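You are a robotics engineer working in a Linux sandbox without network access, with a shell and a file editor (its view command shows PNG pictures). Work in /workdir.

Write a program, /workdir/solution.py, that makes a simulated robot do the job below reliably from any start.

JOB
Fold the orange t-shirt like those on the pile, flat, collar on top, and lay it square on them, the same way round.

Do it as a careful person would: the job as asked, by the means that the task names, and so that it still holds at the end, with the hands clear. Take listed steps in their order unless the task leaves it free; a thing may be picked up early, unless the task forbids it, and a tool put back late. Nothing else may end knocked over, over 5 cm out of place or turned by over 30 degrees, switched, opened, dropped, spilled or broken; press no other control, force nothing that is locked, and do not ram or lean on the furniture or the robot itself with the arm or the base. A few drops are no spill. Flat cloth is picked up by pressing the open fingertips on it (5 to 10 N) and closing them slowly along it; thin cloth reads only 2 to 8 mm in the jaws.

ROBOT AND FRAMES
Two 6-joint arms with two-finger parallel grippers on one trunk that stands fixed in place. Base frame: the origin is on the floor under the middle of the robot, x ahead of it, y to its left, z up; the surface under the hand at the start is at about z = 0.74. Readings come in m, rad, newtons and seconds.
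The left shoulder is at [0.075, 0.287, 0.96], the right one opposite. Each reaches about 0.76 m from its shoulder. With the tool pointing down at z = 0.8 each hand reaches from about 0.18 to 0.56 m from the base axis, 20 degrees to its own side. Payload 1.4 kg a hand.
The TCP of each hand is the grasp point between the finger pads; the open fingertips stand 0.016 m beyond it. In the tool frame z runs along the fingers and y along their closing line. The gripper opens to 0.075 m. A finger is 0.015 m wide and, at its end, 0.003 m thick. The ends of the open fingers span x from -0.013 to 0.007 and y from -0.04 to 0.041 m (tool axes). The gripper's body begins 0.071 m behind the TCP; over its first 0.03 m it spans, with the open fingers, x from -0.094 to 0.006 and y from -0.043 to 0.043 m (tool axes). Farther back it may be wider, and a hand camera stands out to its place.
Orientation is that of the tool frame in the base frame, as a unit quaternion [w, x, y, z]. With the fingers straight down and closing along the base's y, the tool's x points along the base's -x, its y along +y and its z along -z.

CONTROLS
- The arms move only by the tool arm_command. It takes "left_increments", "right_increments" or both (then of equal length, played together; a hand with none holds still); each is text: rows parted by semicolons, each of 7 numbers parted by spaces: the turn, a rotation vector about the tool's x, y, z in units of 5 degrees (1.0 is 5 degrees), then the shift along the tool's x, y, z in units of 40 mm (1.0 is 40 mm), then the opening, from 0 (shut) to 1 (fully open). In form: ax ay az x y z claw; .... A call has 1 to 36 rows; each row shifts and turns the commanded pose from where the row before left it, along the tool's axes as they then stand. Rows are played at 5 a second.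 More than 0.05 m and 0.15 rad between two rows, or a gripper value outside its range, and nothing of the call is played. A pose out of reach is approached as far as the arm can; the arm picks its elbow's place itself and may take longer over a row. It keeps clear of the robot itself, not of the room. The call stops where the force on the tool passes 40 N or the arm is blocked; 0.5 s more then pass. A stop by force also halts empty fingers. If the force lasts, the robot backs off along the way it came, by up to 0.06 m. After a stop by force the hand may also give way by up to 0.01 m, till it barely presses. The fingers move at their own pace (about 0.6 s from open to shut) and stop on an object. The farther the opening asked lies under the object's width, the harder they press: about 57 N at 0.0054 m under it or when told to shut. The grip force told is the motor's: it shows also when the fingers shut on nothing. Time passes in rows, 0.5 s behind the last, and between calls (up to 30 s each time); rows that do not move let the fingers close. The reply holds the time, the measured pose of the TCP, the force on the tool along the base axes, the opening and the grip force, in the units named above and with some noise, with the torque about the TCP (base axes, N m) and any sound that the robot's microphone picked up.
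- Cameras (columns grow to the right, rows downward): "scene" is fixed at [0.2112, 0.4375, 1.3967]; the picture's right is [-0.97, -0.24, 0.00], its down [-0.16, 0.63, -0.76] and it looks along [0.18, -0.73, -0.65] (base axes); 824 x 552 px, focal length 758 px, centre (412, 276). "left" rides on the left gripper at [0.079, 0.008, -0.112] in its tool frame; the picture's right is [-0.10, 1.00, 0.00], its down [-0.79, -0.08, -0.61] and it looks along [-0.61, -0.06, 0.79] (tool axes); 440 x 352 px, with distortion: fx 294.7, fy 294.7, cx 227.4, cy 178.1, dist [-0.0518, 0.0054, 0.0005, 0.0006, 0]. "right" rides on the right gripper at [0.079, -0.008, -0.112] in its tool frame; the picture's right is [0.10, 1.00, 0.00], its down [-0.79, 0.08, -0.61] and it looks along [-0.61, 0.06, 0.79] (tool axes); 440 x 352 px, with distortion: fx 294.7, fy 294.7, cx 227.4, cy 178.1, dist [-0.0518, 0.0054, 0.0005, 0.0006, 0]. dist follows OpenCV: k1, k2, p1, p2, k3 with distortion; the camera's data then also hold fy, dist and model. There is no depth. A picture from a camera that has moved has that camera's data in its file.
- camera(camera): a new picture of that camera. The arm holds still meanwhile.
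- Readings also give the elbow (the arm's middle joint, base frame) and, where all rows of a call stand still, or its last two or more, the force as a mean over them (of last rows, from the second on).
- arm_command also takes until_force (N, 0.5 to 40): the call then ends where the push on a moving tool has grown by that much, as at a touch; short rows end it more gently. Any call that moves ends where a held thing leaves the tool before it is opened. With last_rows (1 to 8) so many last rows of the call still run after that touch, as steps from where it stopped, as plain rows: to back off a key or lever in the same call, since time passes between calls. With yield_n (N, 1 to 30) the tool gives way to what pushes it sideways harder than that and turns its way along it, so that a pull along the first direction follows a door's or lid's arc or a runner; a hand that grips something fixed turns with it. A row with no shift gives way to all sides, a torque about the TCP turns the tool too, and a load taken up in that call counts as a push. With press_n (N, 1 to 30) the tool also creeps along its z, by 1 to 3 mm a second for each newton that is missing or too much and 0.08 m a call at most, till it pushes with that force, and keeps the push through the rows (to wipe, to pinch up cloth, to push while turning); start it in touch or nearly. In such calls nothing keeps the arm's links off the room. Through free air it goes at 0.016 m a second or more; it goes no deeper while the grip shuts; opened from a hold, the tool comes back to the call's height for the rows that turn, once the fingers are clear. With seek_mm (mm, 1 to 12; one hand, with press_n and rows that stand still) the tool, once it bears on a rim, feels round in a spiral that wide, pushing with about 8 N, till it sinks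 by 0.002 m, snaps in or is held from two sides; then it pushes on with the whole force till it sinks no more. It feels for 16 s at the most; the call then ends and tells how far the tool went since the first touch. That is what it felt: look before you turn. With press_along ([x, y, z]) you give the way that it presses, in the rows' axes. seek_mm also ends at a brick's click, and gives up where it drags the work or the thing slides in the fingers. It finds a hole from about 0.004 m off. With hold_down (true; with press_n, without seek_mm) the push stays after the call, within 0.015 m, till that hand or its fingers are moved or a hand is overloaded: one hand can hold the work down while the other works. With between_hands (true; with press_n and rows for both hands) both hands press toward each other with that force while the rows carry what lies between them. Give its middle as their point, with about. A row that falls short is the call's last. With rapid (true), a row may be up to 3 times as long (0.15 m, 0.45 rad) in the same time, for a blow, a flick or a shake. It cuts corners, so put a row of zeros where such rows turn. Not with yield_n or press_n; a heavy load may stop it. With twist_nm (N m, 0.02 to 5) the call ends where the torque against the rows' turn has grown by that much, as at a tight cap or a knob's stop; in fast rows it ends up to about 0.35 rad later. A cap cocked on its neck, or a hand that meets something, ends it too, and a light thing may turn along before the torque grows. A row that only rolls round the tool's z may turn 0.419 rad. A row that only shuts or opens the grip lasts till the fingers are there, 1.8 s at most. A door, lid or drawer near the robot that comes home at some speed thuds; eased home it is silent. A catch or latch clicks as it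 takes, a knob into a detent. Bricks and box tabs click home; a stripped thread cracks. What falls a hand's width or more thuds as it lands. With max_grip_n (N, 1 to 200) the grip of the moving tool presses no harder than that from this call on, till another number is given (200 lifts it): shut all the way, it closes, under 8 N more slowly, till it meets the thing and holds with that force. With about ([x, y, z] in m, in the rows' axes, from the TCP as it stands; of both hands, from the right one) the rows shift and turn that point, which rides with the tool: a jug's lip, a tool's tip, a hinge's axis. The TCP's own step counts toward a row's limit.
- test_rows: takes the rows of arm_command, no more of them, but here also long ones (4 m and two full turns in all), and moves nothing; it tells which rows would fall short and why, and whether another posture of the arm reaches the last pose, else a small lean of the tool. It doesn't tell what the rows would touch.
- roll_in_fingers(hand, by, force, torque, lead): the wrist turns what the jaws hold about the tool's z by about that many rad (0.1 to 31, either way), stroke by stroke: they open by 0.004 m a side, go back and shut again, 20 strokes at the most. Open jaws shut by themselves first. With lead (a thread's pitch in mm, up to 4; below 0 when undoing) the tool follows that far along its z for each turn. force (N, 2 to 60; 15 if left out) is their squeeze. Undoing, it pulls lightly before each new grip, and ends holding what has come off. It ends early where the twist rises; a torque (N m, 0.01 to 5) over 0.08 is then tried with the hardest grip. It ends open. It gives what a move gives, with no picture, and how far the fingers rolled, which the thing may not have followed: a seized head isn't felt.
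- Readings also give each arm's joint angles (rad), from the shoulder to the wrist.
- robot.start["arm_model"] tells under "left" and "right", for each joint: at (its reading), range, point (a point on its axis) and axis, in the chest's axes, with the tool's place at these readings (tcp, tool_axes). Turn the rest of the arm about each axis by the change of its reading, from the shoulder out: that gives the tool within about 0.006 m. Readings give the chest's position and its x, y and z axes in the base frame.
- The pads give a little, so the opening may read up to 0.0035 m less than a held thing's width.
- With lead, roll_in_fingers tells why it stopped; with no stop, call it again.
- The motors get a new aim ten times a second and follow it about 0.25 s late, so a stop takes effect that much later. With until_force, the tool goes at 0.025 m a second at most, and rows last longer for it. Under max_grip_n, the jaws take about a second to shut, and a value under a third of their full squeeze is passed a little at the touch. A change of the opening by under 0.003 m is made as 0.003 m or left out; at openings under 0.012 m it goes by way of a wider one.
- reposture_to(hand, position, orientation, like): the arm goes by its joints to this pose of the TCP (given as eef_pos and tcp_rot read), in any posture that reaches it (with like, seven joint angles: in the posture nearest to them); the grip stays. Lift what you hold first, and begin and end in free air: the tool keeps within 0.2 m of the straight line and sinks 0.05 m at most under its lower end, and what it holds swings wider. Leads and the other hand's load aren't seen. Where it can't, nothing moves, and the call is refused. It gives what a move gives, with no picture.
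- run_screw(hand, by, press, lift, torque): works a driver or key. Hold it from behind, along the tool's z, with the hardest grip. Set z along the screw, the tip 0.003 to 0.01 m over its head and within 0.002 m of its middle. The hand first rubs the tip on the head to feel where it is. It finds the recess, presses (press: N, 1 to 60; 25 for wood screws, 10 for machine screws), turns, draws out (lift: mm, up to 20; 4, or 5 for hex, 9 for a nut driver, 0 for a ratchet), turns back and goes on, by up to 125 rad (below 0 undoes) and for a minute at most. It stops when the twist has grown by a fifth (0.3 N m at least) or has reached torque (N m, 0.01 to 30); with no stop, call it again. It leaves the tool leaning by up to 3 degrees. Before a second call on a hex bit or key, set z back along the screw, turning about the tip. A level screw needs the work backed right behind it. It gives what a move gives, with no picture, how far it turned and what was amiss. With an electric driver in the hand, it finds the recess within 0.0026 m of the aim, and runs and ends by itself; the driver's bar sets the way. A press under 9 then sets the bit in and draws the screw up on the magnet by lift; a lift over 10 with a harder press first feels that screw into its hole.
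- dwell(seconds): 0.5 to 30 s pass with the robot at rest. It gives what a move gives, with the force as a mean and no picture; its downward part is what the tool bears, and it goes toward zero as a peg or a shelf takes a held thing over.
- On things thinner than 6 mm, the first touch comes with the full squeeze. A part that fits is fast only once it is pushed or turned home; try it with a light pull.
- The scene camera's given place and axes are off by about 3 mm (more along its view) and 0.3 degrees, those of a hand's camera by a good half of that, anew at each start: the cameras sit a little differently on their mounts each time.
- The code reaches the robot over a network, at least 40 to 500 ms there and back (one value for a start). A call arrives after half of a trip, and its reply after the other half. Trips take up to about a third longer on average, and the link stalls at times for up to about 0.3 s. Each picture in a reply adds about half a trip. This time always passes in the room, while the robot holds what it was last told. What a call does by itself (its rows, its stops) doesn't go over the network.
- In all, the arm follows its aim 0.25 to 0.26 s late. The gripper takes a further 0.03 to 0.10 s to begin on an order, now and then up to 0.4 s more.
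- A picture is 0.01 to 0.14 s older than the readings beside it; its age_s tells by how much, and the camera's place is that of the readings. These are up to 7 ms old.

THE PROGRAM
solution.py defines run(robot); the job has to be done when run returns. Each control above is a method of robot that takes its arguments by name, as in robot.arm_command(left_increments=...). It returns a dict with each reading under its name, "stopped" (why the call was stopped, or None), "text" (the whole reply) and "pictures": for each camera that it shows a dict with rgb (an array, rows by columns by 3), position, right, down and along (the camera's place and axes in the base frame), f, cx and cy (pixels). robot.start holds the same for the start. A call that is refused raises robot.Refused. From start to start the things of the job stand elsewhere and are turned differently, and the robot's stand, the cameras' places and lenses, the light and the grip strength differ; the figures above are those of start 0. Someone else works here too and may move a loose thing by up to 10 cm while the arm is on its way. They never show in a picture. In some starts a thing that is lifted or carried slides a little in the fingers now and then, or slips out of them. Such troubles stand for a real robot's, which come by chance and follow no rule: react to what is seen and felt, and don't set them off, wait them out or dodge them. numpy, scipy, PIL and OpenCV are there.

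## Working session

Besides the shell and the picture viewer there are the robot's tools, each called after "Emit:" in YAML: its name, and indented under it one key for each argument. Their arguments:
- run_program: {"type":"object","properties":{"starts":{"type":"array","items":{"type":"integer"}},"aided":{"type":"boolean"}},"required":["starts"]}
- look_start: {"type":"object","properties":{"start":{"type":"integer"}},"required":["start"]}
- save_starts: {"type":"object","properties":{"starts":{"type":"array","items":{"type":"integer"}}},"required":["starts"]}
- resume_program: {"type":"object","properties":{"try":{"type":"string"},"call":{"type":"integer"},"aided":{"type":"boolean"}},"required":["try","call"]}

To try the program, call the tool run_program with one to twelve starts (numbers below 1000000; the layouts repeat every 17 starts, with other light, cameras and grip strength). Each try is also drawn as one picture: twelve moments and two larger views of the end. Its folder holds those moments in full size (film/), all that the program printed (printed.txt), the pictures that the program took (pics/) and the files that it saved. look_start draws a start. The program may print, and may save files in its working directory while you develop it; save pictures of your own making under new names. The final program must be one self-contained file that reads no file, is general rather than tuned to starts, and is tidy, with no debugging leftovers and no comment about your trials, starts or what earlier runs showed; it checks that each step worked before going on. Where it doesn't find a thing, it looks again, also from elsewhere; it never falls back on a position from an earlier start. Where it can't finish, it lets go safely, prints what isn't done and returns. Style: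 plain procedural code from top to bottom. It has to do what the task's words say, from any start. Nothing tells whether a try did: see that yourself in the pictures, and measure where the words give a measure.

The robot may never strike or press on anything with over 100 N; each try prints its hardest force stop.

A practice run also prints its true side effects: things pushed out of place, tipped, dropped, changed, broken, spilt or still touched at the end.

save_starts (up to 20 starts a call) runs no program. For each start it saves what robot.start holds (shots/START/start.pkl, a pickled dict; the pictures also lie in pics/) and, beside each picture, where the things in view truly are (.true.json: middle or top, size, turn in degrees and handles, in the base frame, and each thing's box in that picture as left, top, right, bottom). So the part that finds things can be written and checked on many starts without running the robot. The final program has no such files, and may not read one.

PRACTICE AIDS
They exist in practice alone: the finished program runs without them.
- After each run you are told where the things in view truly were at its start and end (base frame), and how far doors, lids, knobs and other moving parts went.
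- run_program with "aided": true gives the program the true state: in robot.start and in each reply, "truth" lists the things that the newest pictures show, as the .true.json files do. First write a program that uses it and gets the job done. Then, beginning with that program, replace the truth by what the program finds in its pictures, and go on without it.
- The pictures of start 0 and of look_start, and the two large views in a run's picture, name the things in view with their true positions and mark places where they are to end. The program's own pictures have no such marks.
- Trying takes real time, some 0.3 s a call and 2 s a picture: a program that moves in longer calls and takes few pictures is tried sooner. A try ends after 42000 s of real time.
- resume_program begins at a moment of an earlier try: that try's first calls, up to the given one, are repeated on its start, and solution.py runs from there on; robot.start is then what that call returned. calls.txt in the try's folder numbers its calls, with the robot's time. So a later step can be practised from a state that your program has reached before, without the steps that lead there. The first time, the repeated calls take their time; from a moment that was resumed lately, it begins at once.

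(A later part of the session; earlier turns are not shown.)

```bash
cd /workdir/dev && cat src/d_job.py
```

```text
# ---------------------------------------------------------------- finding the shirt and the pile

WORK_VIEWS = np.array([(0.45, -0.03), (0.39, -0.1), (0.48, 0.05)])
PILE_VIEWS = np.array([(0.43, 0.4), (0.33, 0.48), (0.52, 0.32), (0.45, 0.1)])


def find_shirt():
    """Find the flat shirt from high and low with both hands' cameras, and set the arms' readings right by it."""
    scene = make_view("scene", state["robot"].start["pictures"]["scene"])
    for target in WORK_VIEWS:
        views = []
        for hand in HANDS:
            park([OTHER[hand]])
            views.append(look_at(hand, target))
            travel({hand: (np.array([0.27, 0.07 * SIDE[hand], 0.96]), tool(0), OPEN)})
            views.append(take_view(hand))
        park()
        frame, _ = search(votes_for(views, orange, CLOTH), SHIRT, np.arange(-180, 180, 4))
        frame, offsets, misses = calibrate(views + [scene], frame)
        note("survey", frame, [round(share_on([miss]), 2) for miss in misses])  #D
        if min(share_on([miss]) for miss in misses[:-1]) > 0.5:
            state["offsets"] = offsets
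            return {"form": "flat", "frame": frame, "outline": SHIRT}
        scene = take_view("scene")
    raise Trouble("the orange t-shirt is not found lying flat")


def find_again(frame):
    """Tell how far the shirt, last seen at frame, has been folded, and where it lies."""
    for target in WORK_VIEWS:
        views = look_with_both(target)
        votes = votes_for(views, orange, CLOTH)
        found = {form: search_form(votes, form, np.degrees(frame[2]) + np.arange(-24, 25, 3)) for form in FORMS}
        note("forms", np.array([area for _, area in found.values()]))  #D
        form = max(found, key=lambda name: found[name][1])
        shirt = fit_form(views, form, np.r_[found[form][0][:3], frame[3]])
        if shirt["match"] > 0.45:
            shirt["frame"][2] += np.pi * (form == "folded")
            return shirt
    raise Trouble("the shirt is out of shape")


def print_share(view, colour, frame, height):
    """How much of the place where a folded shirt has its print, toward the fold, is not of the shirt's colour."""
    spots = placed(np.mgrid[-0.07:-0.035:0.005, -0.015:0.016:0.005].reshape(2, -1).T, frame)
    where, shown = pixels_of(view, np.c_[spots, np.full(len(spots), height)])
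    return np.mean(shown & ~colour(view["rgb"])[where])


def find_folded(colour, targets, near, raised_at):
    """Look down on one target after the other for a folded shirt, and once more if it lies not so near to the target.

    raised_at(place) tells how far above the table it would lie there. Returns None if it is not found.
    """
    for target in targets:
        for again in (False, True):
            view = look_at("left", target)
            frame, area = search_form(votes_for([view], colour, TABLE + 0.03), "folded", np.arange(-90, 90, 4))
            if area < 0.005 or again or np.linalg.norm(frame[:2] - target) < near:
                break
            target = frame[:2]
        if area > 0.02:
            raised = raised_at(frame[:2])
            fits = [fit_form([view], "folded", frame + [0, 0, k * np.pi / 2, 0], colour, raised) for k in range(4)]
            shares = [print_share(view, colour, fit["frame"], TABLE + 0.02 + raised) for fit in fits]
            found = fits[np.argmax(shares)]
            found["frame"][2] = wrapped(found["frame"][2])
            note("folded", found["frame"], round(found["match"], 2), np.array(shares))  #D
            if found["match"] > 0.35 and max(shares) > 0.4:
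                return found | {"seen at": target, "raised": raised}
    return None


def find_pile():
    targets = [state["pile"]["seen at"], *PILE_VIEWS] if "pile" in state else PILE_VIEWS
    pile = find_folded(blue, targets, 0.025, lambda place: PILE_TOP - TABLE - 0.02)
    if pile is None:
        raise Trouble("the pile is not found")
    state["pile"] = pile
    return pile


def find_folded_shirt(target):
    def raised_at(place):
        return (PILE_TOP - TABLE) * (np.linalg.norm(place - state["pile"]["frame"][:2]) < 0.12)

    shirt = find_folded(orange, [target, WORK_VIEWS[2], state["pile"]["seen at"]], 0.1, raised_at)
    if shirt is None:
        raise Trouble("the shirt is not found neatly folded")
    return shirt


def check_place(view, thing, colour, height, least):
    """Make sure that a folded shirt still fills its place in the view, and nothing else of its colour shows."""
    votes = votes_for([view], colour, height)
    inside = (np.abs(within(GRID, thing["frame"])) < thing["outline"][2]).all(-1) & (votes != 0)
    note("place", (np.sum(inside & (votes > 0)) + 10) / (np.sum(inside | (votes > 0)) + 10))  #D
    if np.sum(inside & (votes > 0)) + 10 < least * (np.sum(inside | (votes > 0)) + 10):
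        raise Trouble("a shirt is no longer where it was seen")


# ---------------------------------------------------------------- folding

def fold_side(shirt, side, goal, half_width):
    """Take a side by hem corner and cuff, draw the shirt to the goal frame, and lay that side over."""
    far, near = HANDS[::side]
    frame, yaw = shirt["frame"], np.degrees(goal[2])
    held = {near: (0.014, 0.158), far: (0.376, 0.256)}
    grasps = {}
    for hand, (along, across) in held.items():
        wish = placed([along, side * across], frame), np.degrees(frame[2]) - 90 * side
        grasps |= plan_pinches({hand: wish}, 0.045, 4.5 if hand == near else 0.5)

    def arc(hand, share, at=goal, taut=0.0):
        along, across = held[hand]
        radius, angle = across - half_width - 0.0025 + TAPER[side] * (0.45 - along), np.pi * share
        inward = radius * (1 - np.cos(angle) - taut)
        landing = 0.012 if hand == near else 0.014 + 0.006 * (side < 0)
        height = TABLE + 0.008 + (landing - 0.008) * share + (0.9 if hand == near else 0.8) * radius * np.sin(angle)
        axes = grasps[hand]["axes"] if hand == far else tool(yaw, 22, yaw + 90 * side)
        return np.r_[placed([along + TAPER[side] * inward, side * (across - inward)], at), height], axes, 0.0

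    fixed = (20, 20, 20)
    waiting = np.r_[placed([0.33, 0], frame)[0], 0.4 * side, 0.86], tool(0, 25), 0.045
    past_stand = np.maximum(goal_over(grasps[near], 0.04)[0], [0.215, -1, 0]), tool(yaw, -28), 0.045
    ready = poses_for({near: (past_stand[0] + 0.04 * UP, *past_stand[1:])}) | poses_for({far: waiting})
    travel(ready)
    move(plan({near: [past_stand] * 2}))
    settle(near, shirt)
    move({near: hover(grasps[near])})
    pinch({near: grasps[near]}, 0.006)
    aside = poses_for({near: arc(near, 0.08, frame), far: goal_over(grasps[far], 0.026)}, {far: fixed})[near]
    above = poses_for({far: goal_over(grasps[far], 0.07)})[far]
    move({near: [pinch_pose(grasps[near], TABLE + 0.01, 0.0), aside], far: [ready[far]] * 2 + [above] + hover(grasps[far])})
    check_hold([near])
    settle(far, shirt)
    pinch({far: grasps[far]}, back=0.005)
    if np.any(goal != frame):
        move(plan({hand: [arc(hand, 0.1, frame)] + [arc(hand, 0.2, frame + f * (goal - frame), 0.08 * f)
                                                    for f in np.linspace(0, 1, 6)] for hand in held}), 0.03)
        check_hold(HANDS)
        show()  #D
        shares = np.linspace(0.3, 1, 7)
    else:
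        shares = np.linspace(0, 1, 9)[1:]
    move(plan({hand: [arc(hand, share) for share in shares] for hand in held}), 0.035)
    for hand in held:
        make_up_lag(hand)
    move(plan({hand: brush_off(*arc(hand, 1)[:2], heading(yaw - 90 * side)) for hand in held}))


def work_frame(frame):
    """Where the flat shirt is drawn to, as far as a pull on its left side can: straight ahead and near."""
    if frame[1] + 0.3 * frame[2] > -0.02:
        return frame
    nearest = placed(SHIRT[[0, -1]], frame)[:, 0].min()
    sideways = -frame[1]
    along = np.clip(max(0.225, nearest - 0.012) - frame[0], -0.6 * max(sideways, 0), 0.2 * max(sideways, 0))
    return np.array([frame[0] + along, 0, 0, frame[3]])


def fold_in_half(shirt):
    """Take the shoulders and roll the upper half low over the lower one, so that the sleeves stay inside.

    The upper half is laid a little to the left, as drawing the shirt on to the pile will shift it back.
    """
    frame, yaw = shirt["frame"], np.degrees(shirt["frame"][2])
    held = {hand: shirt["outline"][corner] - [0.018, 0.032 * SIDE[hand]] for hand, corner in zip(HANDS, (2, -3))}
    grasps = plan_pinches({hand: (placed(held[hand], frame), yaw + 180 + 45 * SIDE[hand]) for hand in HANDS}, 0.055, 0, (2, 8, 0.5))
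    start, end, aside = held["left"][0], 0.055, shirt["outline"][-1, 1] - shirt["outline"][-3, 1] + 0.008
    way = [(start - 0.002, 0.02, 0), (start - 0.015, 0.05, 0.05), (start - 0.05, 0.075, 0.2), (start - 0.1, 0.085, 0.4),
           (start - 0.155, 0.085, 0.6), (start - 0.21, 0.085, 0.8), (start - 0.26, 0.085, 0.9),
           (end + 0.1, 0.075, 1), (end + 0.05, 0.06, 1), (end + 0.015, 0.04, 1), (end, 0.02, 1)]

    def goal(hand, along, height, turned):
        across = held[hand][1] + 0.004 * SIDE[hand] * min(1, 3 * turned) + aside * turned
        axes = tool(yaw - SIDE[hand] * (45 + 90 * turned), 40 - 25 * turned)
        return np.r_[placed([along, across], frame), TABLE + height], axes, 0.0

    travel(poses_for({hand: goal_over(grasps[hand], 0.07) for hand in HANDS}))
    move({hand: hover(grasps[hand], 0.032) for hand in HANDS})
    for hand in HANDS:
        settle(hand, shirt, 0.012)
    pinch(grasps, 0.009, 0.014)
    note("off", "shoulders", gap_of("left"), gap_of("right"))  #D
    move({hand: [pinch_pose(grasps[hand], TABLE, 0.0)] for hand in HANDS})
    paths = plan({hand: [goal(hand, *point) for point in way]
                  + brush_off(*goal(hand, *way[-1])[:2], heading(yaw + 180 - 60 * SIDE[hand])) for hand in HANDS})
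    move({hand: path[:len(way)] for hand, path in paths.items()}, 0.035)
    for hand in HANDS:
        make_up_lag(hand)
    move({hand: path[len(way):] for hand, path in paths.items()})


# ---------------------------------------------------------------- moving the folded shirt

HEM_RANGE = 0.168, 0.225


def slide(way, surface, lengthwise):
    """Press the left hand's open fingertips on the shirt, and lead them through (x, y, turn in rad) points.

    As far as the wrist allows, the fingertips stand side by side across the shirt, clear of its collar.
    """
    way = np.array(way)
    rolls = way[:, 2] - np.radians([bearing(point[:2] - shoulder("left")[:2]) for point in way])
    easiest, slack = -(rolls.max() + rolls.min()) / 2, max(0.0, 1.7 - np.ptp(rolls) / 2)
    yaws = np.degrees(way[:, 2] + easiest + np.clip(wrapped(2 * (lengthwise - easiest)) / 2, -slack, slack))

    def goal(k, height):
        return np.r_[way[k, :2], surface + height], tool(yaws[k]), OPEN

    upright = {"left": (8, 4, 1)}
    travel(poses_for({"left": goal(0, 0.11)}))
    move(plan({"left": [goal(0, 0.06)] * 2}, upright))
    make_up_lag("left")
    move(plan({"left": [goal(0, height) for height in (0.04, 0.02, 0.008, 0.002)]}, upright))
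    move(plan({"left": [goal(k, 0.002) for k in range(1, len(way))]}, upright), 0.025)
    move(plan({"left": [goal(-1, height) for height in (0.05, 0.11)]}, upright))


def slide_strip(frame):
    """Slide the shirt lengthwise by its leading part, till both its hem and its shoulders are within reach."""
    far = np.clip(frame[0], HEM_RANGE[0] + 0.02, HEM_RANGE[1] - 0.011) - frame[0]
    start = placed([0.3 if far > 0 else 0.14, 0], frame)
    shift = (far + 0.008 * np.sign(far)) * heading(np.degrees(frame[2]))[:2]
    slide([np.r_[start + share * shift, 0] for share in (0, 0.5, 1)], TABLE - 0.002, frame[2])


def slide_folded(frame, goal, firmer):
    """Slide and turn the folded shirt on the table; a large turn is made where the table has room for it.

    The lower half lags in a turn, so the hand turns too far and comes back with the upper half.
    """
    angle = wrapped(goal[2] - frame[2])
    beyond = angle + np.clip(angle, -0.16, 0.16)
    points = [np.r_[frame[:2], 0], np.r_[goal[:2], beyond], np.r_[goal[:2], angle + 0.2 * (beyond - angle)]]
    if abs(angle) > np.pi / 4:
        points.insert(1, np.array([0.42, 0.02, beyond]))
    way = [points[0]]
        count = int(max(np.linalg.norm(b[:2] - a[:2]) / 0.025, abs(b[2] - a[2]) / 0.14)) + 1
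        way += list(np.linspace(a, b, count + 1)[1:])
    slide(way, TABLE - 0.003 - firmer, frame[2])


def pile_edge(pile):
    """How far to the left of its known place the left hand's camera sees the left edge of the pile's top shirt."""
    view, beyond = take_view("left"), np.arange(-0.03, 0.06, 0.0005)
    spots = np.stack(np.meshgrid(np.arange(0, 0.051, 0.01), pile["outline"][1, 1] + beyond, indexing="ij"), -1)
    where, shown = pixels_of(view, np.dstack([placed(spots, pile["frame"]), np.full(spots.shape[:2], PILE_TOP)]))
    votes = np.where(blue(view["rgb"]), 1, orange(view["rgb"]) - 1)[where] * shown
    return np.median(beyond[votes.cumsum(1).argmax(1)])


def climb(goal, pile, pivot, radius):
    """Lead the hanging shirt's far edge up the pile's side, and go higher whenever the pile begins to give way.

    Returns by how much the arc about the pivot had to be widened, and how far the pile's top shirt has slid.
    """
    def point(across, below):
        reach = radius + widened
        return goal(across, 0.045 + min(0.92 * reach, np.sqrt(reach ** 2 - (across - pivot) ** 2)) - below, 15)

    widened, slid, rise = 0.0, 0.0, []
    before = np.clip(pile_edge(pile), -0.012, 0.004)
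    for across, below in ((-0.072, 0.04), (-0.061, 0.031), (-0.051, 0.022), (-0.041, 0.011), (-0.031, 0.003), (-0.02, 0)):
        move(plan({"left": rise + [point(across, 0 if slid else below)]}, {"left": (4, 1, 1)}), 0.007)
        shift, rise = pile_edge(pile) - before, []
        log("   climb", across, round(before, 4), round(shift, 4), [k["centre"] for k in TRUTH.values() if "blue" in k["name"]])  #D
        if shift > slid + 0.0035:
            widened, slid = min(widened + (0.012 if slid else 0.005), 0.03), shift
            rise = [point(across, 0)]
    note("off", "climb", round(before, 3), round(widened, 3), round(slid, 3))  #D
    return widened, slid


def draw_on_pile(shirt, pile):
    """Pinch the edge that faces the pile, draw the shirt steeply up on to the pile and lay it down about its far edge.

    At a flatter slope the shirt would push the pile along, and hanging free it would fall open. The pinch lies
    toward the collar, or the hem's corner would get tucked under; so the shirt trails the hand a little aslant.
    """
    frame, place, half = shirt["frame"], pile["frame"], shirt["outline"][1, 1]
    yaw, repeats = np.degrees(place[2]), min(state["repeats"], 2)
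    held = np.array([0.02, half - 0.052 - 0.005 * repeats])
    grasp = plan_pinches({"left": (placed(held, frame), np.degrees(frame[2]) - 90)}, OPEN, 2.5)["left"]
    start, radius = within(grasp["spot"], place), half + held[1] + 0.01
    line = held[0] - 0.016 - 0.22 * within(placed([0, -0.1], frame), place)[0]

    def goal(across, height, lean=0):
        along = np.interp(across, [start[1] + 0.015, start[1] + 0.08, 0, 0.07], [start[0], line, line, held[0] - 0.006])
        return np.r_[placed([along, across], place), TABLE + height], tool(yaw, lean, yaw + 90), 0.0

    way = [(start[1] - 0.01, 0.045), (start[1] - 0.01, 0.08), (start[1] + 0.005, 0.115, 6),
           (-0.17, radius - 0.03, 12), (-0.095, radius - 0.014, 15)]
    path = plan({"left": [goal(*point) for point in way]}, {"left": (4, 1, 1)})["left"]
    travel(poses_for({"left": goal_over(grasp, 0.11)}))
    move({"left": hover(grasp, 0.05)})
    view = take_view("left")
    tell("start", None)  #D
    check_place(view, shirt, orange, TABLE + 0.012, 0.68)
    check_place(view, pile, blue, PILE_TOP - 0.008, 0.45)
    pinch({"left": grasp}, 0.065 * np.sum((grasp["spot"] - shoulder("left")[:2]) ** 2) - 0.004)
    move({"left": [pinch_pose(grasp, TABLE + 0.015, 0.0)] + path[:2] + path[1:2]}, 0.02)
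    note("off", "gap", gap_of("left"))  #D
    if gap_of("left") < 0.0057 - 0.001 * repeats:
        move({"left": [path[0], pinch_pose(grasp, TABLE + 0.015, 0.0)] + [pinch_pose(grasp, TABLE + 0.015, 0.05)] * 2}, 0.02)
        raise Trouble("the left hand has not got all layers of the shirt")
    move({"left": path[2:]}, 0.012)
    widened, slid = climb(goal, pile, -half - 0.008, radius)
    tell("high", None)  #D
    pivot, radius = 0.5 * (slid - widened) - half, radius + widened
    lay = [goal(pivot + drawn + radius * np.cos(np.radians(slope)), 0.045 + radius * np.sin(np.radians(slope)), lean)
           for slope, drawn, lean in ((54, -0.006, 14), (48, -0.004, 11), (40, -0.001, 6), (30, 0.004, 0),
                                      (18, 0.008, 0), (8, 0.009, 0), (2, 0.009, 0))]
    tip, axes, _ = lay[-1]
    away = [(tip + 0.024 * heading(yaw + 90) + high * UP, axes, 0.052) for high in (0, 0.005, 0.03, 0.08)]
    path = plan({"left": lay + away}, {"left": (4, 1, 1)})["left"]
    move({"left": path[:len(lay)]}, 0.006)
    move({"left": path[len(lay):]}, 0.03)


# ---------------------------------------------------------------- the job

def offset_from(frame, goal):
    """How far a frame lies off a goal: along it, across it, and in degrees."""
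    return np.r_[within(frame, goal), np.degrees(wrapped(frame[2] - goal[2]))]


def attempt(step, *arguments):
    """Do a step; if it fails, let go, so that the next look tells what is left to do."""
    try:
        step(*arguments)
        state["repeats"] = 0
    except Trouble as trouble:
        print(f"Trying again: {trouble}.")
        state["repeats"] += 1
        let_go()


def fold(shirt, half_width):
    """Fold in the left side, the right side and the upper half; a look after each step tells which is next."""
    for _ in range(10):
        state["shirt"] = shirt  #D
        frame = shirt["frame"]
        if shirt["form"] == "flat":
            attempt(fold_side, shirt, 1, work_frame(frame), half_width)
        elif shirt["form"] == "half":
            attempt(fold_side, shirt, -1, frame, half_width)
        elif not HEM_RANGE[0] < frame[0] < HEM_RANGE[1]:
            attempt(slide_strip, frame)
        else:
            attempt(fold_in_half, shirt)
        shirt = find_again(frame)
        show()  #D
        if shirt["form"] == "folded":
            return shirt
    raise Trouble("the folds keep failing")


def beside(pile, table):
    """The frame next to the pile from which the shirt is drawn on to it; table holds the x of its two edges."""
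    frame = np.r_[placed([0, -0.28], pile["frame"]), pile["frame"][2:]]
    corners = placed(pile["outline"], frame)[:, 0]
    shift = max(0.0, table[0] - 0.025 - corners.min()) + min(0.0, table[1] - corners.max())
    return np.r_[placed([shift / np.cos(frame[2]), 0], frame), frame[2:]]


def lay_on_pile(shirt, table):
    """Slide the folded shirt beside the pile, the same way round, and draw it on to the pile."""
    slides = 0
    for _ in range(10):
        state["shirt"] = shirt  #D
        pile = find_pile()
        goal = beside(pile, table)
        off = np.abs(offset_from(shirt["frame"], goal))
        note("off", offset_from(shirt["frame"], goal))  #D
        if (off > np.array([0.02, 0.018, 5]) + min(slides, 2) * np.array([0.01, 0.004, 7])).any():
            attempt(slide_folded, shirt["frame"], goal, 0.002 * min(slides, 2))
            shirt, slides = find_folded_shirt(goal[:2]), slides + 1
        else:
            attempt(draw_on_pile, shirt, pile)
            shirt = find_folded_shirt(goal[:2] if state["repeats"] else pile["seen at"])
        if shirt["raised"]:
            note("off", "pile", offset_from(shirt["frame"], pile["frame"]), shirt["outline"][2] * 2); tell("end", None)  #D
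            return shirt
    raise Trouble("the shirt does not get on to the pile")


def check_square(shirt, pile):
    """Compare the shirt's edges, size and way round with those of the shirt under it."""
    along, across, degrees = offset_from(shirt["frame"], pile["frame"])
    larger = shirt["outline"][2] - pile["outline"][2]
    worst = np.max([np.abs([along, across]) + np.abs(larger), 2 * np.abs(larger)])
    if worst > 0.025 or abs(degrees) > 12:
        raise Trouble(f"it is off by up to {100 * worst:.1f} cm and {abs(degrees):.0f} degrees")


def run(robot):
    begin(robot)
    undone = "the t-shirt is neither folded nor on the pile"
    try:
        shirt = find_shirt()
        reach = placed(SHIRT, shirt["frame"])[:, 0]
        table = reach.min() - 0.035, reach.max() + 0.02
        half_width = np.clip(find_pile()["outline"][1, 1] + 0.002, 0.1, 0.11)
        park()
        state.update(half_width=half_width, table=table)  #D
        shirt = fold(shirt, half_width)
        undone = "the folded t-shirt does not lie square on the pile"
        shirt = lay_on_pile(shirt, table)
        check_square(shirt, state["pile"])
        print("The t-shirt lies folded on the pile.")
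    except (Trouble, robot.Refused) as trouble:
        print(f"Not done: {undone} ({trouble}).")
        with suppress(Trouble, robot.Refused):
            let_go()
```

```bash
cd /workdir/dev && cat src/b_see.py; cat src/c_cloth.py
```

```text
# ---------------------------------------------------------------- seeing

# Half the outline of a t-shirt that lies flat: along it from the hem, and across from its middle.
HALF_SHIRT = [(0, 0.1825), (0.296, 0.1825), (0.279, 0.22), (0.378, 0.281), (0.387, 0.275), (0.455, 0.153),
              (0.487, 0.07), (0.499, 0.057), (0.487, 0.03), (0.484, 0)]
SHIRT = np.array([(a, -b) for a, b in HALF_SHIRT] + HALF_SHIRT[-2::-1])[::-1]
CLOTH = TABLE + 0.003
# The left side is folded in deeper toward the hem, by this slope, as that flap unrolls a little on the way to the pile.
TAPER = {1: 0.05, -1: 0.0}
GRID = np.stack(np.meshgrid(np.arange(0, 1.001, 0.01), np.arange(-0.8, 0.801, 0.01), indexing="ij"), -1)


def orthonormal(matrix):
    u, _, v = np.linalg.svd(matrix)
    return u @ v


def project(view, points, pose):
    local = (points - pose[0]) @ pose[1]
    depth = np.maximum(local[..., 2], 1e-3)
    x, y = local[..., 0] / depth, local[..., 1] / depth
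    k1, k2, p1, p2, k3 = view["dist"]
    r = np.minimum(x * x + y * y, 2.5)
    radial = 1 + k1 * r + k2 * r ** 2 + k3 * r ** 3
    x, y = x * radial + 2 * p1 * x * y + p2 * (r + 2 * x * x), y * radial + p1 * (r + 2 * y * y) + 2 * p2 * x * y
    return np.stack([x, y], -1) * view["lens"].diagonal()[:2] + view["lens"][:2, 2]


def rays(view, pixels):
    flat = cv2.undistortPoints(pixels.astype(float).reshape(-1, 1, 2), view["lens"], view["dist"]).reshape(-1, 2)
    return np.c_[flat, np.ones(len(flat))]


def on_plane(directions, pose, height):
    """Where rays of a camera meet a level plane, and how far off that is."""
    directions = directions @ pose[1].T
    distance = (height - pose[0][2]) / np.minimum(directions[:, 2], -0.05)
    return (pose[0] + distance[:, None] * directions)[:, :2], distance


def make_view(name, picture):
    """A picture with its lens, its camera's place as read, and the pixels that the own gripper or the stand hides."""
    axes = orthonormal(np.array([picture["right"], picture["down"], picture["along"]]).T)
    view = {"name": name, "rgb": picture["rgb"], "pose": (np.array(picture["position"]), axes),
            "lens": np.array([[picture["f"], 0, picture["cx"]], [0, picture.get("fy", picture["f"]), picture["cy"]],
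                              [0, 0, 1.0]]),
            "dist": np.array(picture.get("dist", np.zeros(5)), float)}
    hidden = np.zeros(view["rgb"].shape[:2], np.uint8)
    if name in HANDS:
        position, axes = view["hand"] = read_pose(name)
        half = gap_of(name) / 2
        parts = [[[0.008, s * (half - 0.001), 0.018], [0.008, s * (half + 0.004), 0.018],
                  [-0.013, s * (half - 0.001), 0.018], [0.008, s * (half + 0.029), -0.066],
                  [0.008, s * (half - 0.001), -0.07], [-0.06, s * (half - 0.001), -0.06]] for s in (-1, 1)]
        parts.append([[x, y, z] for x in (0.008, -0.094) for y in (-0.062, 0.062) for z in (-0.064, -0.09)])
        for part in parts:
            corners = project(view, position + np.array(part) @ axes.T, view["pose"])
            cv2.fillConvexPoly(hidden, cv2.convexHull(corners.astype(np.int32)), 1)
        hidden = cv2.dilate(hidden, np.ones((13, 13), np.uint8))
    hidden[:3], hidden[-3:], hidden[:, :3], hidden[:, -3:] = 1, 1, 1, 1
    pixels = np.indices(hidden.shape)[::-1, ::4, ::4]
    stand = on_plane(rays(view, pixels.reshape(2, -1).T), camera_pose(view), STAND_TOP)[0][:, 0] < STAND_FRONT + 0.004
    stand = cv2.resize(stand.reshape(pixels.shape[1:]).astype(np.uint8), hidden.shape[::-1])
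    view["hidden"] = (hidden | stand) > 0
    return view


def take_view(name):
    return make_view(name, state["robot"].camera(camera=name)["pictures"][name])


def camera_pose(view, offsets=None, error=np.zeros(6)):
    """The camera's true place and axes; error turns and shifts it further, about the TCP for a hand."""
    position, axes = view["pose"]
    pivot, rotation, shift = position, turn(error[:3]), error[3:]
    if "hand" in view:
        pivot = view["hand"][0]
        place, tool_axes = shifted(view["name"], *view["hand"], (offsets or state["offsets"])[view["name"]])
        rotation, shift = rotation @ tool_axes @ view["hand"][1].T, shift + place - pivot
    return pivot + shift + rotation @ (position - pivot), rotation @ axes


def balanced(rgb):
    """Red, green and blue of a picture, scaled so that its grey parts are neutral."""
    smooth = cv2.GaussianBlur(rgb, (0, 0), 0.9) + 4.0
    sample = smooth[::4, ::4].reshape(-1, 3)
    sample = np.vstack([sample / sample[:, 1:2], np.ones(3)])
    grey = sample[(np.abs(np.log(sample[:, 0])) < 0.24) & (np.abs(np.log(sample[:, 0] / sample[:, 2])) < 0.45)]
    return np.moveaxis(smooth / np.median(grey, 0), -1, 0)


def orange(rgb):
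    red, green, blue_ = balanced(rgb)
    return (red > 1.24 * green) & (red > 1.36 * blue_)


def blue(rgb):
    red, _, blue_ = balanced(rgb)
    return (blue_ > 1.32 * red) & (blue_ > 35)


def pixels_of(view, points):
    """The rows and columns at which a view has these points, and whether it shows them."""
    pose = camera_pose(view)
    pixels = np.clip(project(view, points, pose), 0, np.array(view["hidden"].shape[::-1]) - 1).astype(int)
    where = pixels[..., 1], pixels[..., 0]
    return where, ~view["hidden"][where] & (unit(points - pose[0]) @ pose[1][:, 2] > 0.6)


def votes_for(views, colour, height):
    """For each centimetre of the table: 1 where the views show the colour, -1 where they do not, 0 where none sees."""
    points = np.concatenate([GRID, np.full((*GRID.shape[:2], 1), height)], -1)
    found, seen = np.zeros(GRID.shape[:2]), np.zeros(GRID.shape[:2])
    for view in views:
        where, shown = pixels_of(view, points)
        found, seen = found + (shown & colour(view["rgb"])[where]), seen + shown
    return (2 * found - seen) / np.maximum(seen, 1)


def search(votes, outline, yaws):
    """The frame, with one of these yaws, at which the outline gathers most votes, and their area in square metres."""
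    best = []
    for yaw in np.radians(yaws):
        stamp = np.zeros((121, 121))
        corners = placed(outline, np.array([60, 60, yaw, 100]))
        cv2.fillPoly(stamp, [np.round(corners[:, ::-1]).astype(np.int32)], 1)
        score = cv2.filter2D(votes, -1, stamp, borderType=cv2.BORDER_CONSTANT)
        at = np.unravel_index(score.argmax(), score.shape)
        best.append((score[at] * 1e-4, *GRID[at], yaw))
    area, *frame = max(best)
    return np.r_[frame, 1], area


def edges_of(view, mask, every=4):
    """Rays to points on the mask's outline that nothing hides, and rays to a step farther along it."""
    mask = cv2.morphologyEx(mask.astype(np.uint8), cv2.MORPH_OPEN, np.ones((3, 3), np.uint8))
    lines = [c[:, 0] for c in cv2.findContours(mask, cv2.RETR_EXTERNAL, cv2.CHAIN_APPROX_NONE)[0]
             if cv2.contourArea(c) > 150]
    if not lines:
        return np.zeros((0, 3)), np.zeros((0, 3))
    pixels = np.vstack(lines)
    along = unit(np.vstack([np.roll(line, -4, 0) - np.roll(line, 4, 0) for line in lines]))
    chosen = np.flatnonzero(~view["hidden"][pixels[:, 1], pixels[:, 0]])[::every]
    if not len(chosen):
        return np.zeros((0, 3)), np.zeros((0, 3))
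    return rays(view, pixels[chosen] + 0.5), rays(view, pixels[chosen] + 0.5 + along[chosen])


def nearest_sides(points, along, outline):
    """For edge points, the nearest side of the outline that runs their way, and the distance to it."""
    sides = np.roll(outline, -1, 0) - outline
    offsets = points[:, None] - outline
    share = np.clip((offsets * sides).sum(-1) / (sides * sides).sum(-1), 0, 1)
    distance = np.linalg.norm(offsets - share[..., None] * sides, axis=-1) + 0.2 * (along @ unit(sides).T > -0.75)
    return distance.argmin(1), distance.min(1)


def fit_edges(edge_sets, model, spread, height=CLOTH, reach=0.04):
    """Fit parameters, with these prior spreads about zero, so that the edges lie on an outline.

    model(x) gives the cameras' poses and the outline. Returns x and each edge point's distance from the outline.
    """
    x = np.zeros(len(spread))
    for tolerance in np.r_[np.geomspace(reach, 0.002, 8), 0.002, 0.002]:
        poses, outline = model(x)
        matches = []
        for (first, second), pose in zip(edge_sets, poses):
            points, distance = on_plane(first, pose, height)
            side, miss = nearest_sides(points, unit(on_plane(second, pose, height)[0] - points), outline)
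            matches.append((side, miss, 1 / (1 + (miss / tolerance) ** 2) / (0.003 + 0.012 * distance)))

        def residuals(values):
            poses, outline = model(values)
            normals = unit(np.roll(outline, -1, 0) - outline) @ np.array([[0, -1], [1, 0]])
            parts = [((on_plane(edges[0], pose, height)[0] - outline[side]) * normals[side]).sum(1) * weight
                     for edges, pose, (side, _, weight) in zip(edge_sets, poses, matches)]
            return np.concatenate(parts + [values / spread])

        now = residuals(x)
        slopes = np.stack([(residuals(x + 1e-5 * e) - now) / 1e-5 for e in np.eye(len(x))], 1)
        x = x - np.linalg.lstsq(slopes, now, rcond=None)[0]
    return x, [miss for _, miss, _ in matches]


def look_pose(hand, target, others=()):
    """A pose from which the hand's camera looks down on target from as high and as straight as it can.

    It keeps clear of the other hand at the poses given.
    """
    mount = orthonormal(np.array([[-0.1 * SIDE[hand], 1, 0], [-0.79, -0.08 * SIDE[hand], -0.61],
                                  [-0.61, -0.06 * SIDE[hand], 0.79]]).T)
    yaw, height, back, aside = (a.ravel() for a in np.meshgrid(
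        np.radians(np.arange(-150, 151, 15)), np.arange(1.25, 0.99, -0.03), np.arange(-0.1, 0.51 if others else 0.21, 0.05),
        np.arange(-0.18, 0.19, 0.06)))
    ahead = np.c_[np.cos(yaw), np.sin(yaw), 0 * yaw]
    camera = np.r_[target[:2], 0] + height[:, None] * UP - back[:, None] * ahead + aside[:, None] * np.cross(UP, ahead)
    along = unit(np.r_[target[:2], TABLE] + 0.16 * (height - TABLE)[:, None] * ahead - camera)
    down = unit(ahead - along * (ahead * along).sum(1, keepdims=True))
    axes = np.stack([np.cross(down, along), down, along], -1) @ mount.T
    places = camera - axes @ np.array([0.079, 0.008 * SIDE[hand], -0.112])
    angles = joints(hand, places, axes)[0]
    faults, (centres, radii) = strains(hand, places, axes, OPEN)
    good = (faults < -0.004).all(1) & (np.abs(angles[:, 3:]) < [1.42, 1.4, 1.93]).all(1)
    good &= (places[:, 0] > 0.2) & (places[:, 2] > 0.88)
    for pose in others:
        good[good] = overlaps((centres[good], radii), balls_of(OTHER[hand], *pose)).max(-1) < -0.02
    if not good.any():
        raise Trouble(f"the {hand} hand cannot look at {np.round(target, 2)}")
    best = np.where(good, height - 2 * (back ** 2 + aside ** 2) - 0.011 * np.abs(yaw), -9).argmax()
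    return places[best], axes[best], OPEN


def look_at(hand, target):
    travel({hand: look_pose(hand, target)})
    return take_view(hand)


def look_with_both(target):
    """A picture from high above with each hand's camera."""
    views = []
    for hand in HANDS:
        park([OTHER[hand]])
        views.append(look_at(hand, target))
    park()
    return views


def share_on(misses, tolerance=0.006):
    return float(np.mean(np.r_[np.concatenate(misses), 1] < tolerance))


def calibrate(views, frame):
    """Refine the flat shirt's frame, and learn from it how far the joints stand off their readings."""
    edge_sets = [edges_of(view, orange(view["rgb"]), 5) for view in views]
    spread = [0.05, 0.05, 0.2, 0.01] + 2 * [0.01, 0.007, 0.012, 0.04, 0.04, 0.05]
    for view in views:
        spread += [0.006] * 3 + [0.002 if "hand" in view else 0.003] * 3

    def offsets_of(x):
        return {"left": SAG + x[4:10], "right": SAG + x[10:16]}

    def model(x):
        poses = [camera_pose(view, offsets_of(x), error) for view, error in zip(views, x[16:].reshape(-1, 6))]
        return poses, placed(SHIRT, frame + x[:4])

    x, misses = fit_edges(edge_sets, model, np.array(spread))
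    return frame + x[:4], offsets_of(x), misses


def flat_outline(shape):
    return SHIRT


def strip_outline(shape):
    """The shirt with its sides folded in: shape holds changes of its half widths and of its ends."""
    sides = [[(along, s * (0.107 + width - TAPER[s] * (0.45 - along))) for along, width in zip((end, 0.24, 0.474 + shape[8]), widths)]
             for s, widths, end in ((1, shape[:3], shape[6]), (-1, shape[3:6], shape[7]))]
    neck = [(along + shape[8], across) for along, across in HALF_SHIRT[6:]]
    return np.array(sides[0] + neck + [(a, -b) for a, b in neck[-2::-1]] + sides[1][::-1])


def half_outline(shape):
    """The shirt with its left side folded in."""
    return np.vstack([strip_outline(shape)[:3], SHIRT[6:]])


def folded_outline(shape):
    """A folded shirt about its middle, the collar ahead: shape holds changes of length, width and taper."""
    length, width, taper = 0.117 + shape[0] / 2, 0.104 + shape[1] / 2, shape[2] / 2
    half = [(-length, width - taper), (0, width), (length, width)]
    return np.array(half + [(a, -b) for a, b in half[::-1]])


# For each form of the shirt: its outline, the spreads of its shape values and the height of its edges.
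FORMS = {"flat": (flat_outline, [], CLOTH),
         "half": (half_outline, [0.015] * 6 + [0.005, 0.005, 0.004], TABLE + 0.005),
         "strip": (strip_outline, [0.015] * 6 + [0.01] * 3, TABLE + 0.006),
         "folded": (folded_outline, [0.02, 0.02, 0.01], TABLE + 0.012)}


def fit_form(views, form, frame, colour=orange, raised=0.0):
    """Refine a form's frame and shape from the colour's edges in the views."""
    outline_of, spread, height = FORMS[form]
    edge_sets = [edges_of(view, colour(view["rgb"]), 4) for view in views]
    first = 3 + len(spread)
    spread = [0.03, 0.03, 0.15] + spread + ([0.005] * 3 + [0.002] * 3) * len(views)

    def model(x):
        poses = [camera_pose(view, error=error) for view, error in zip(views, x[first:].reshape(-1, 6))]
        return poses, placed(outline_of(x[3:first]), frame + np.r_[x[:3], 0])

    x, misses = fit_edges(edge_sets, model, np.array(spread), height + raised, 0.03)
    found = {"form": form, "frame": frame + np.r_[x[:3], 0], "outline": outline_of(x[3:first]), "match": share_on(misses)}
    (note if colour is orange else log)("fit", form, found["frame"][:2], round(np.degrees(found["frame"][2]), 1), x[3:first].round(3), round(found["match"], 2))  #D
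    return found


def search_form(votes, form, yaws):
    outline_of, spread, _ = FORMS[form]
    return search(votes, outline_of(np.zeros(len(spread))), yaws)

# ---------------------------------------------------------------- handling cloth

def plan_pinches(wishes, gap, lean=0.0, weights=(1, 8, 0.7)):
    """Pinches of edges for (spot, inward heading) wishes: one finger stands on spot, the other one closes toward it.

    Leaning outward, the hand puts more of its push on the outer finger. A repeated step leans a little differently.
    """
    goals, lean = {}, lean + (0, -2, 2)[state["repeats"] % 3]
    for hand, (spot, inward) in wishes.items():
        easy = 0.6 * bearing(spot - shoulder(hand)[:2])
        axes = tool(easy + (inward - easy) % 180 - 90, lean, inward)
        goals[hand] = [(np.r_[spot, TABLE + height] - heading(inward) * opening / 2, axes, opening)
                       for height, opening in ((0.04, gap), (-0.005, gap), (-0.005, 0.0))]
    grasps = {}
    for hand, poses in plan(goals, dict.fromkeys(goals, weights), 20).items():
        spot, inward = wishes[hand]
        axes = poses[1][1]
        across = unit(axes[:, 1] * [1, 1, 0]) * np.sign(axes[:, 1] @ heading(inward))
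        grasps[hand] = {"spot": np.array(spot), "axes": axes, "across": across, "gap": gap,
                        "outward": unit(spot - shoulder(hand)[:2])}
        log("   pinch", hand, np.round(spot, 3), "change", round(bearing(across) - inward), "lean", np.degrees(axes[2, 1]).round(), "tilt", np.degrees(np.arcsin(axes[2, 0])).round())  #D
    return grasps


def pinch_pose(grasp, height, gap=None, back=0.0):
    gap = grasp["gap"] if gap is None else gap
    tip = np.r_[grasp["spot"] - back * grasp["outward"], height] - grasp["across"] * gap / 2
    return tcp_for(tip, grasp["axes"], gap), grasp["axes"], gap


def goal_over(grasp, height):
    return tip_of(pinch_pose(grasp, TABLE + height)), grasp["axes"], grasp["gap"]


def poses_for(goals, weights=None):
    return {hand: path[0] for hand, path in plan({hand: [goal] for hand, goal in goals.items()}, weights).items()}


def hover(grasp, height=0.026):
    return [pinch_pose(grasp, TABLE + height)] * 2


def make_up_lag(hand):
    state["push"][hand] = state["command"][hand][0] - read_pose(hand)[0]


def settle(hand, shirt, spread=0.02):
    """Close over an edge of the shirt, see by how much the hand is off the place where it is thought to be."""
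    view = take_view(hand)
    edges, height = edges_of(view, orange(view["rgb"]), 3), FORMS[shirt["form"]][2]
    near = np.linalg.norm(on_plane(edges[0], camera_pose(view), height)[0] - true_pose(hand)[0][:2], axis=1) < 0.11
    edges, outline = (edges[0][near], edges[1][near]), placed(shirt["outline"], shirt["frame"])
    error, misses = fit_edges([edges], lambda x: ([camera_pose(view, error=x)], outline),
                              np.array([0.008] * 3 + [spread, spread, 0.0005]), height, 0.03)
    note("settle", hand, (error[3:5] * 1000).round(), round(share_on(misses), 2), len(misses[0]))  #D
    if len(misses[0]) < 25 or share_on(misses) < 0.4 or np.linalg.norm(error[3:]) > 0.055 * share_on(misses):
        raise Trouble(f"the shirt's edge is not under the {hand} hand")
    state["local"][hand] = error[3:]


def pinch(grasps, press=0.005, back=0.0):
    """From hovering, press the open fingertips on the table, and shut them with the inner one staying where it is.

    The fingertips of a stretched arm creep outward under the push; they are held back by so much.
    """
    feeling = dict(grasps)
    for hand in grasps:
        make_up_lag(hand)
    move({hand: [pinch_pose(grasp, TABLE + z, None, back / 3) for z in (0.012, 0.003, -0.004)] for hand, grasp in feeling.items()})
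    for depth in (0.004, 0.009, 0.014, 0.019):
        for hand in list(feeling):
            height = tip_of(true_pose(hand))[2] - TABLE
            log("   touch", hand, round(height * 1000, 1), depth)  #D
            if height + depth > 0.004:
                state["local"][hand][2] += 0.001 - height
                state["push"][hand][2] = np.clip(state["push"][hand][2], -0.004, 0)
                del feeling[hand]
        if not feeling:
            break
        move({hand: [pinch_pose(grasp, TABLE - depth - 0.005, None, back / 3)] for hand, grasp in feeling.items()})
    move({hand: [pinch_pose(grasp, TABLE - press, grasp["gap"] * (1 - shut), back * min(1, 0.5 + shut))
                 for shut in np.r_[np.linspace(0, 1, 8), 1]] for hand, grasp in grasps.items()})
    for hand in grasps:
        state["push"][hand] = np.zeros(3)
    check_hold(grasps)


def check_hold(hands):
    for hand in hands:
        if gap_of(hand) < 0.0007:
            raise Trouble(f"the {hand} hand has no hold of the shirt")


def brush_off(tip, axes, onward):
    """Goals that let go at tip and stroke the pinched bit of cloth flat on the way out, rising clear of the stand."""
    return [(np.maximum(tip + onward * far + UP * high, [STAND_FRONT + 0.06 if high > 0.01 else 0, -1, 0]), axes, 0.014)
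            for far, high in ((0, 0), (0, 0), (0.015, 0.002), (0.03, 0.005), (0.036, 0.03), (0.036, 0.07))]


def let_go():
    """Open the hands where they are, raise those that are low, and take them aside."""
    for hand in HANDS:
        state["push"][hand] = np.zeros(3)
        position, axes, held = true_pose(hand)
        if position[2] < 0.9:
            gap, eased = max(held, 0.03), position + 0.004 * UP
            clear = np.maximum(tip_of((position, axes, gap)) + 0.09 * UP, [0.24, -1, 0])
            with suppress(Trouble):
                move({hand: [(eased, axes, held)] + [(eased, axes, gap)] * 3 + [(position + 0.03 * UP, axes, gap)]})
            with suppress(Trouble):
                move(plan({hand: [(clear, axes, gap)]}))
    park()
```

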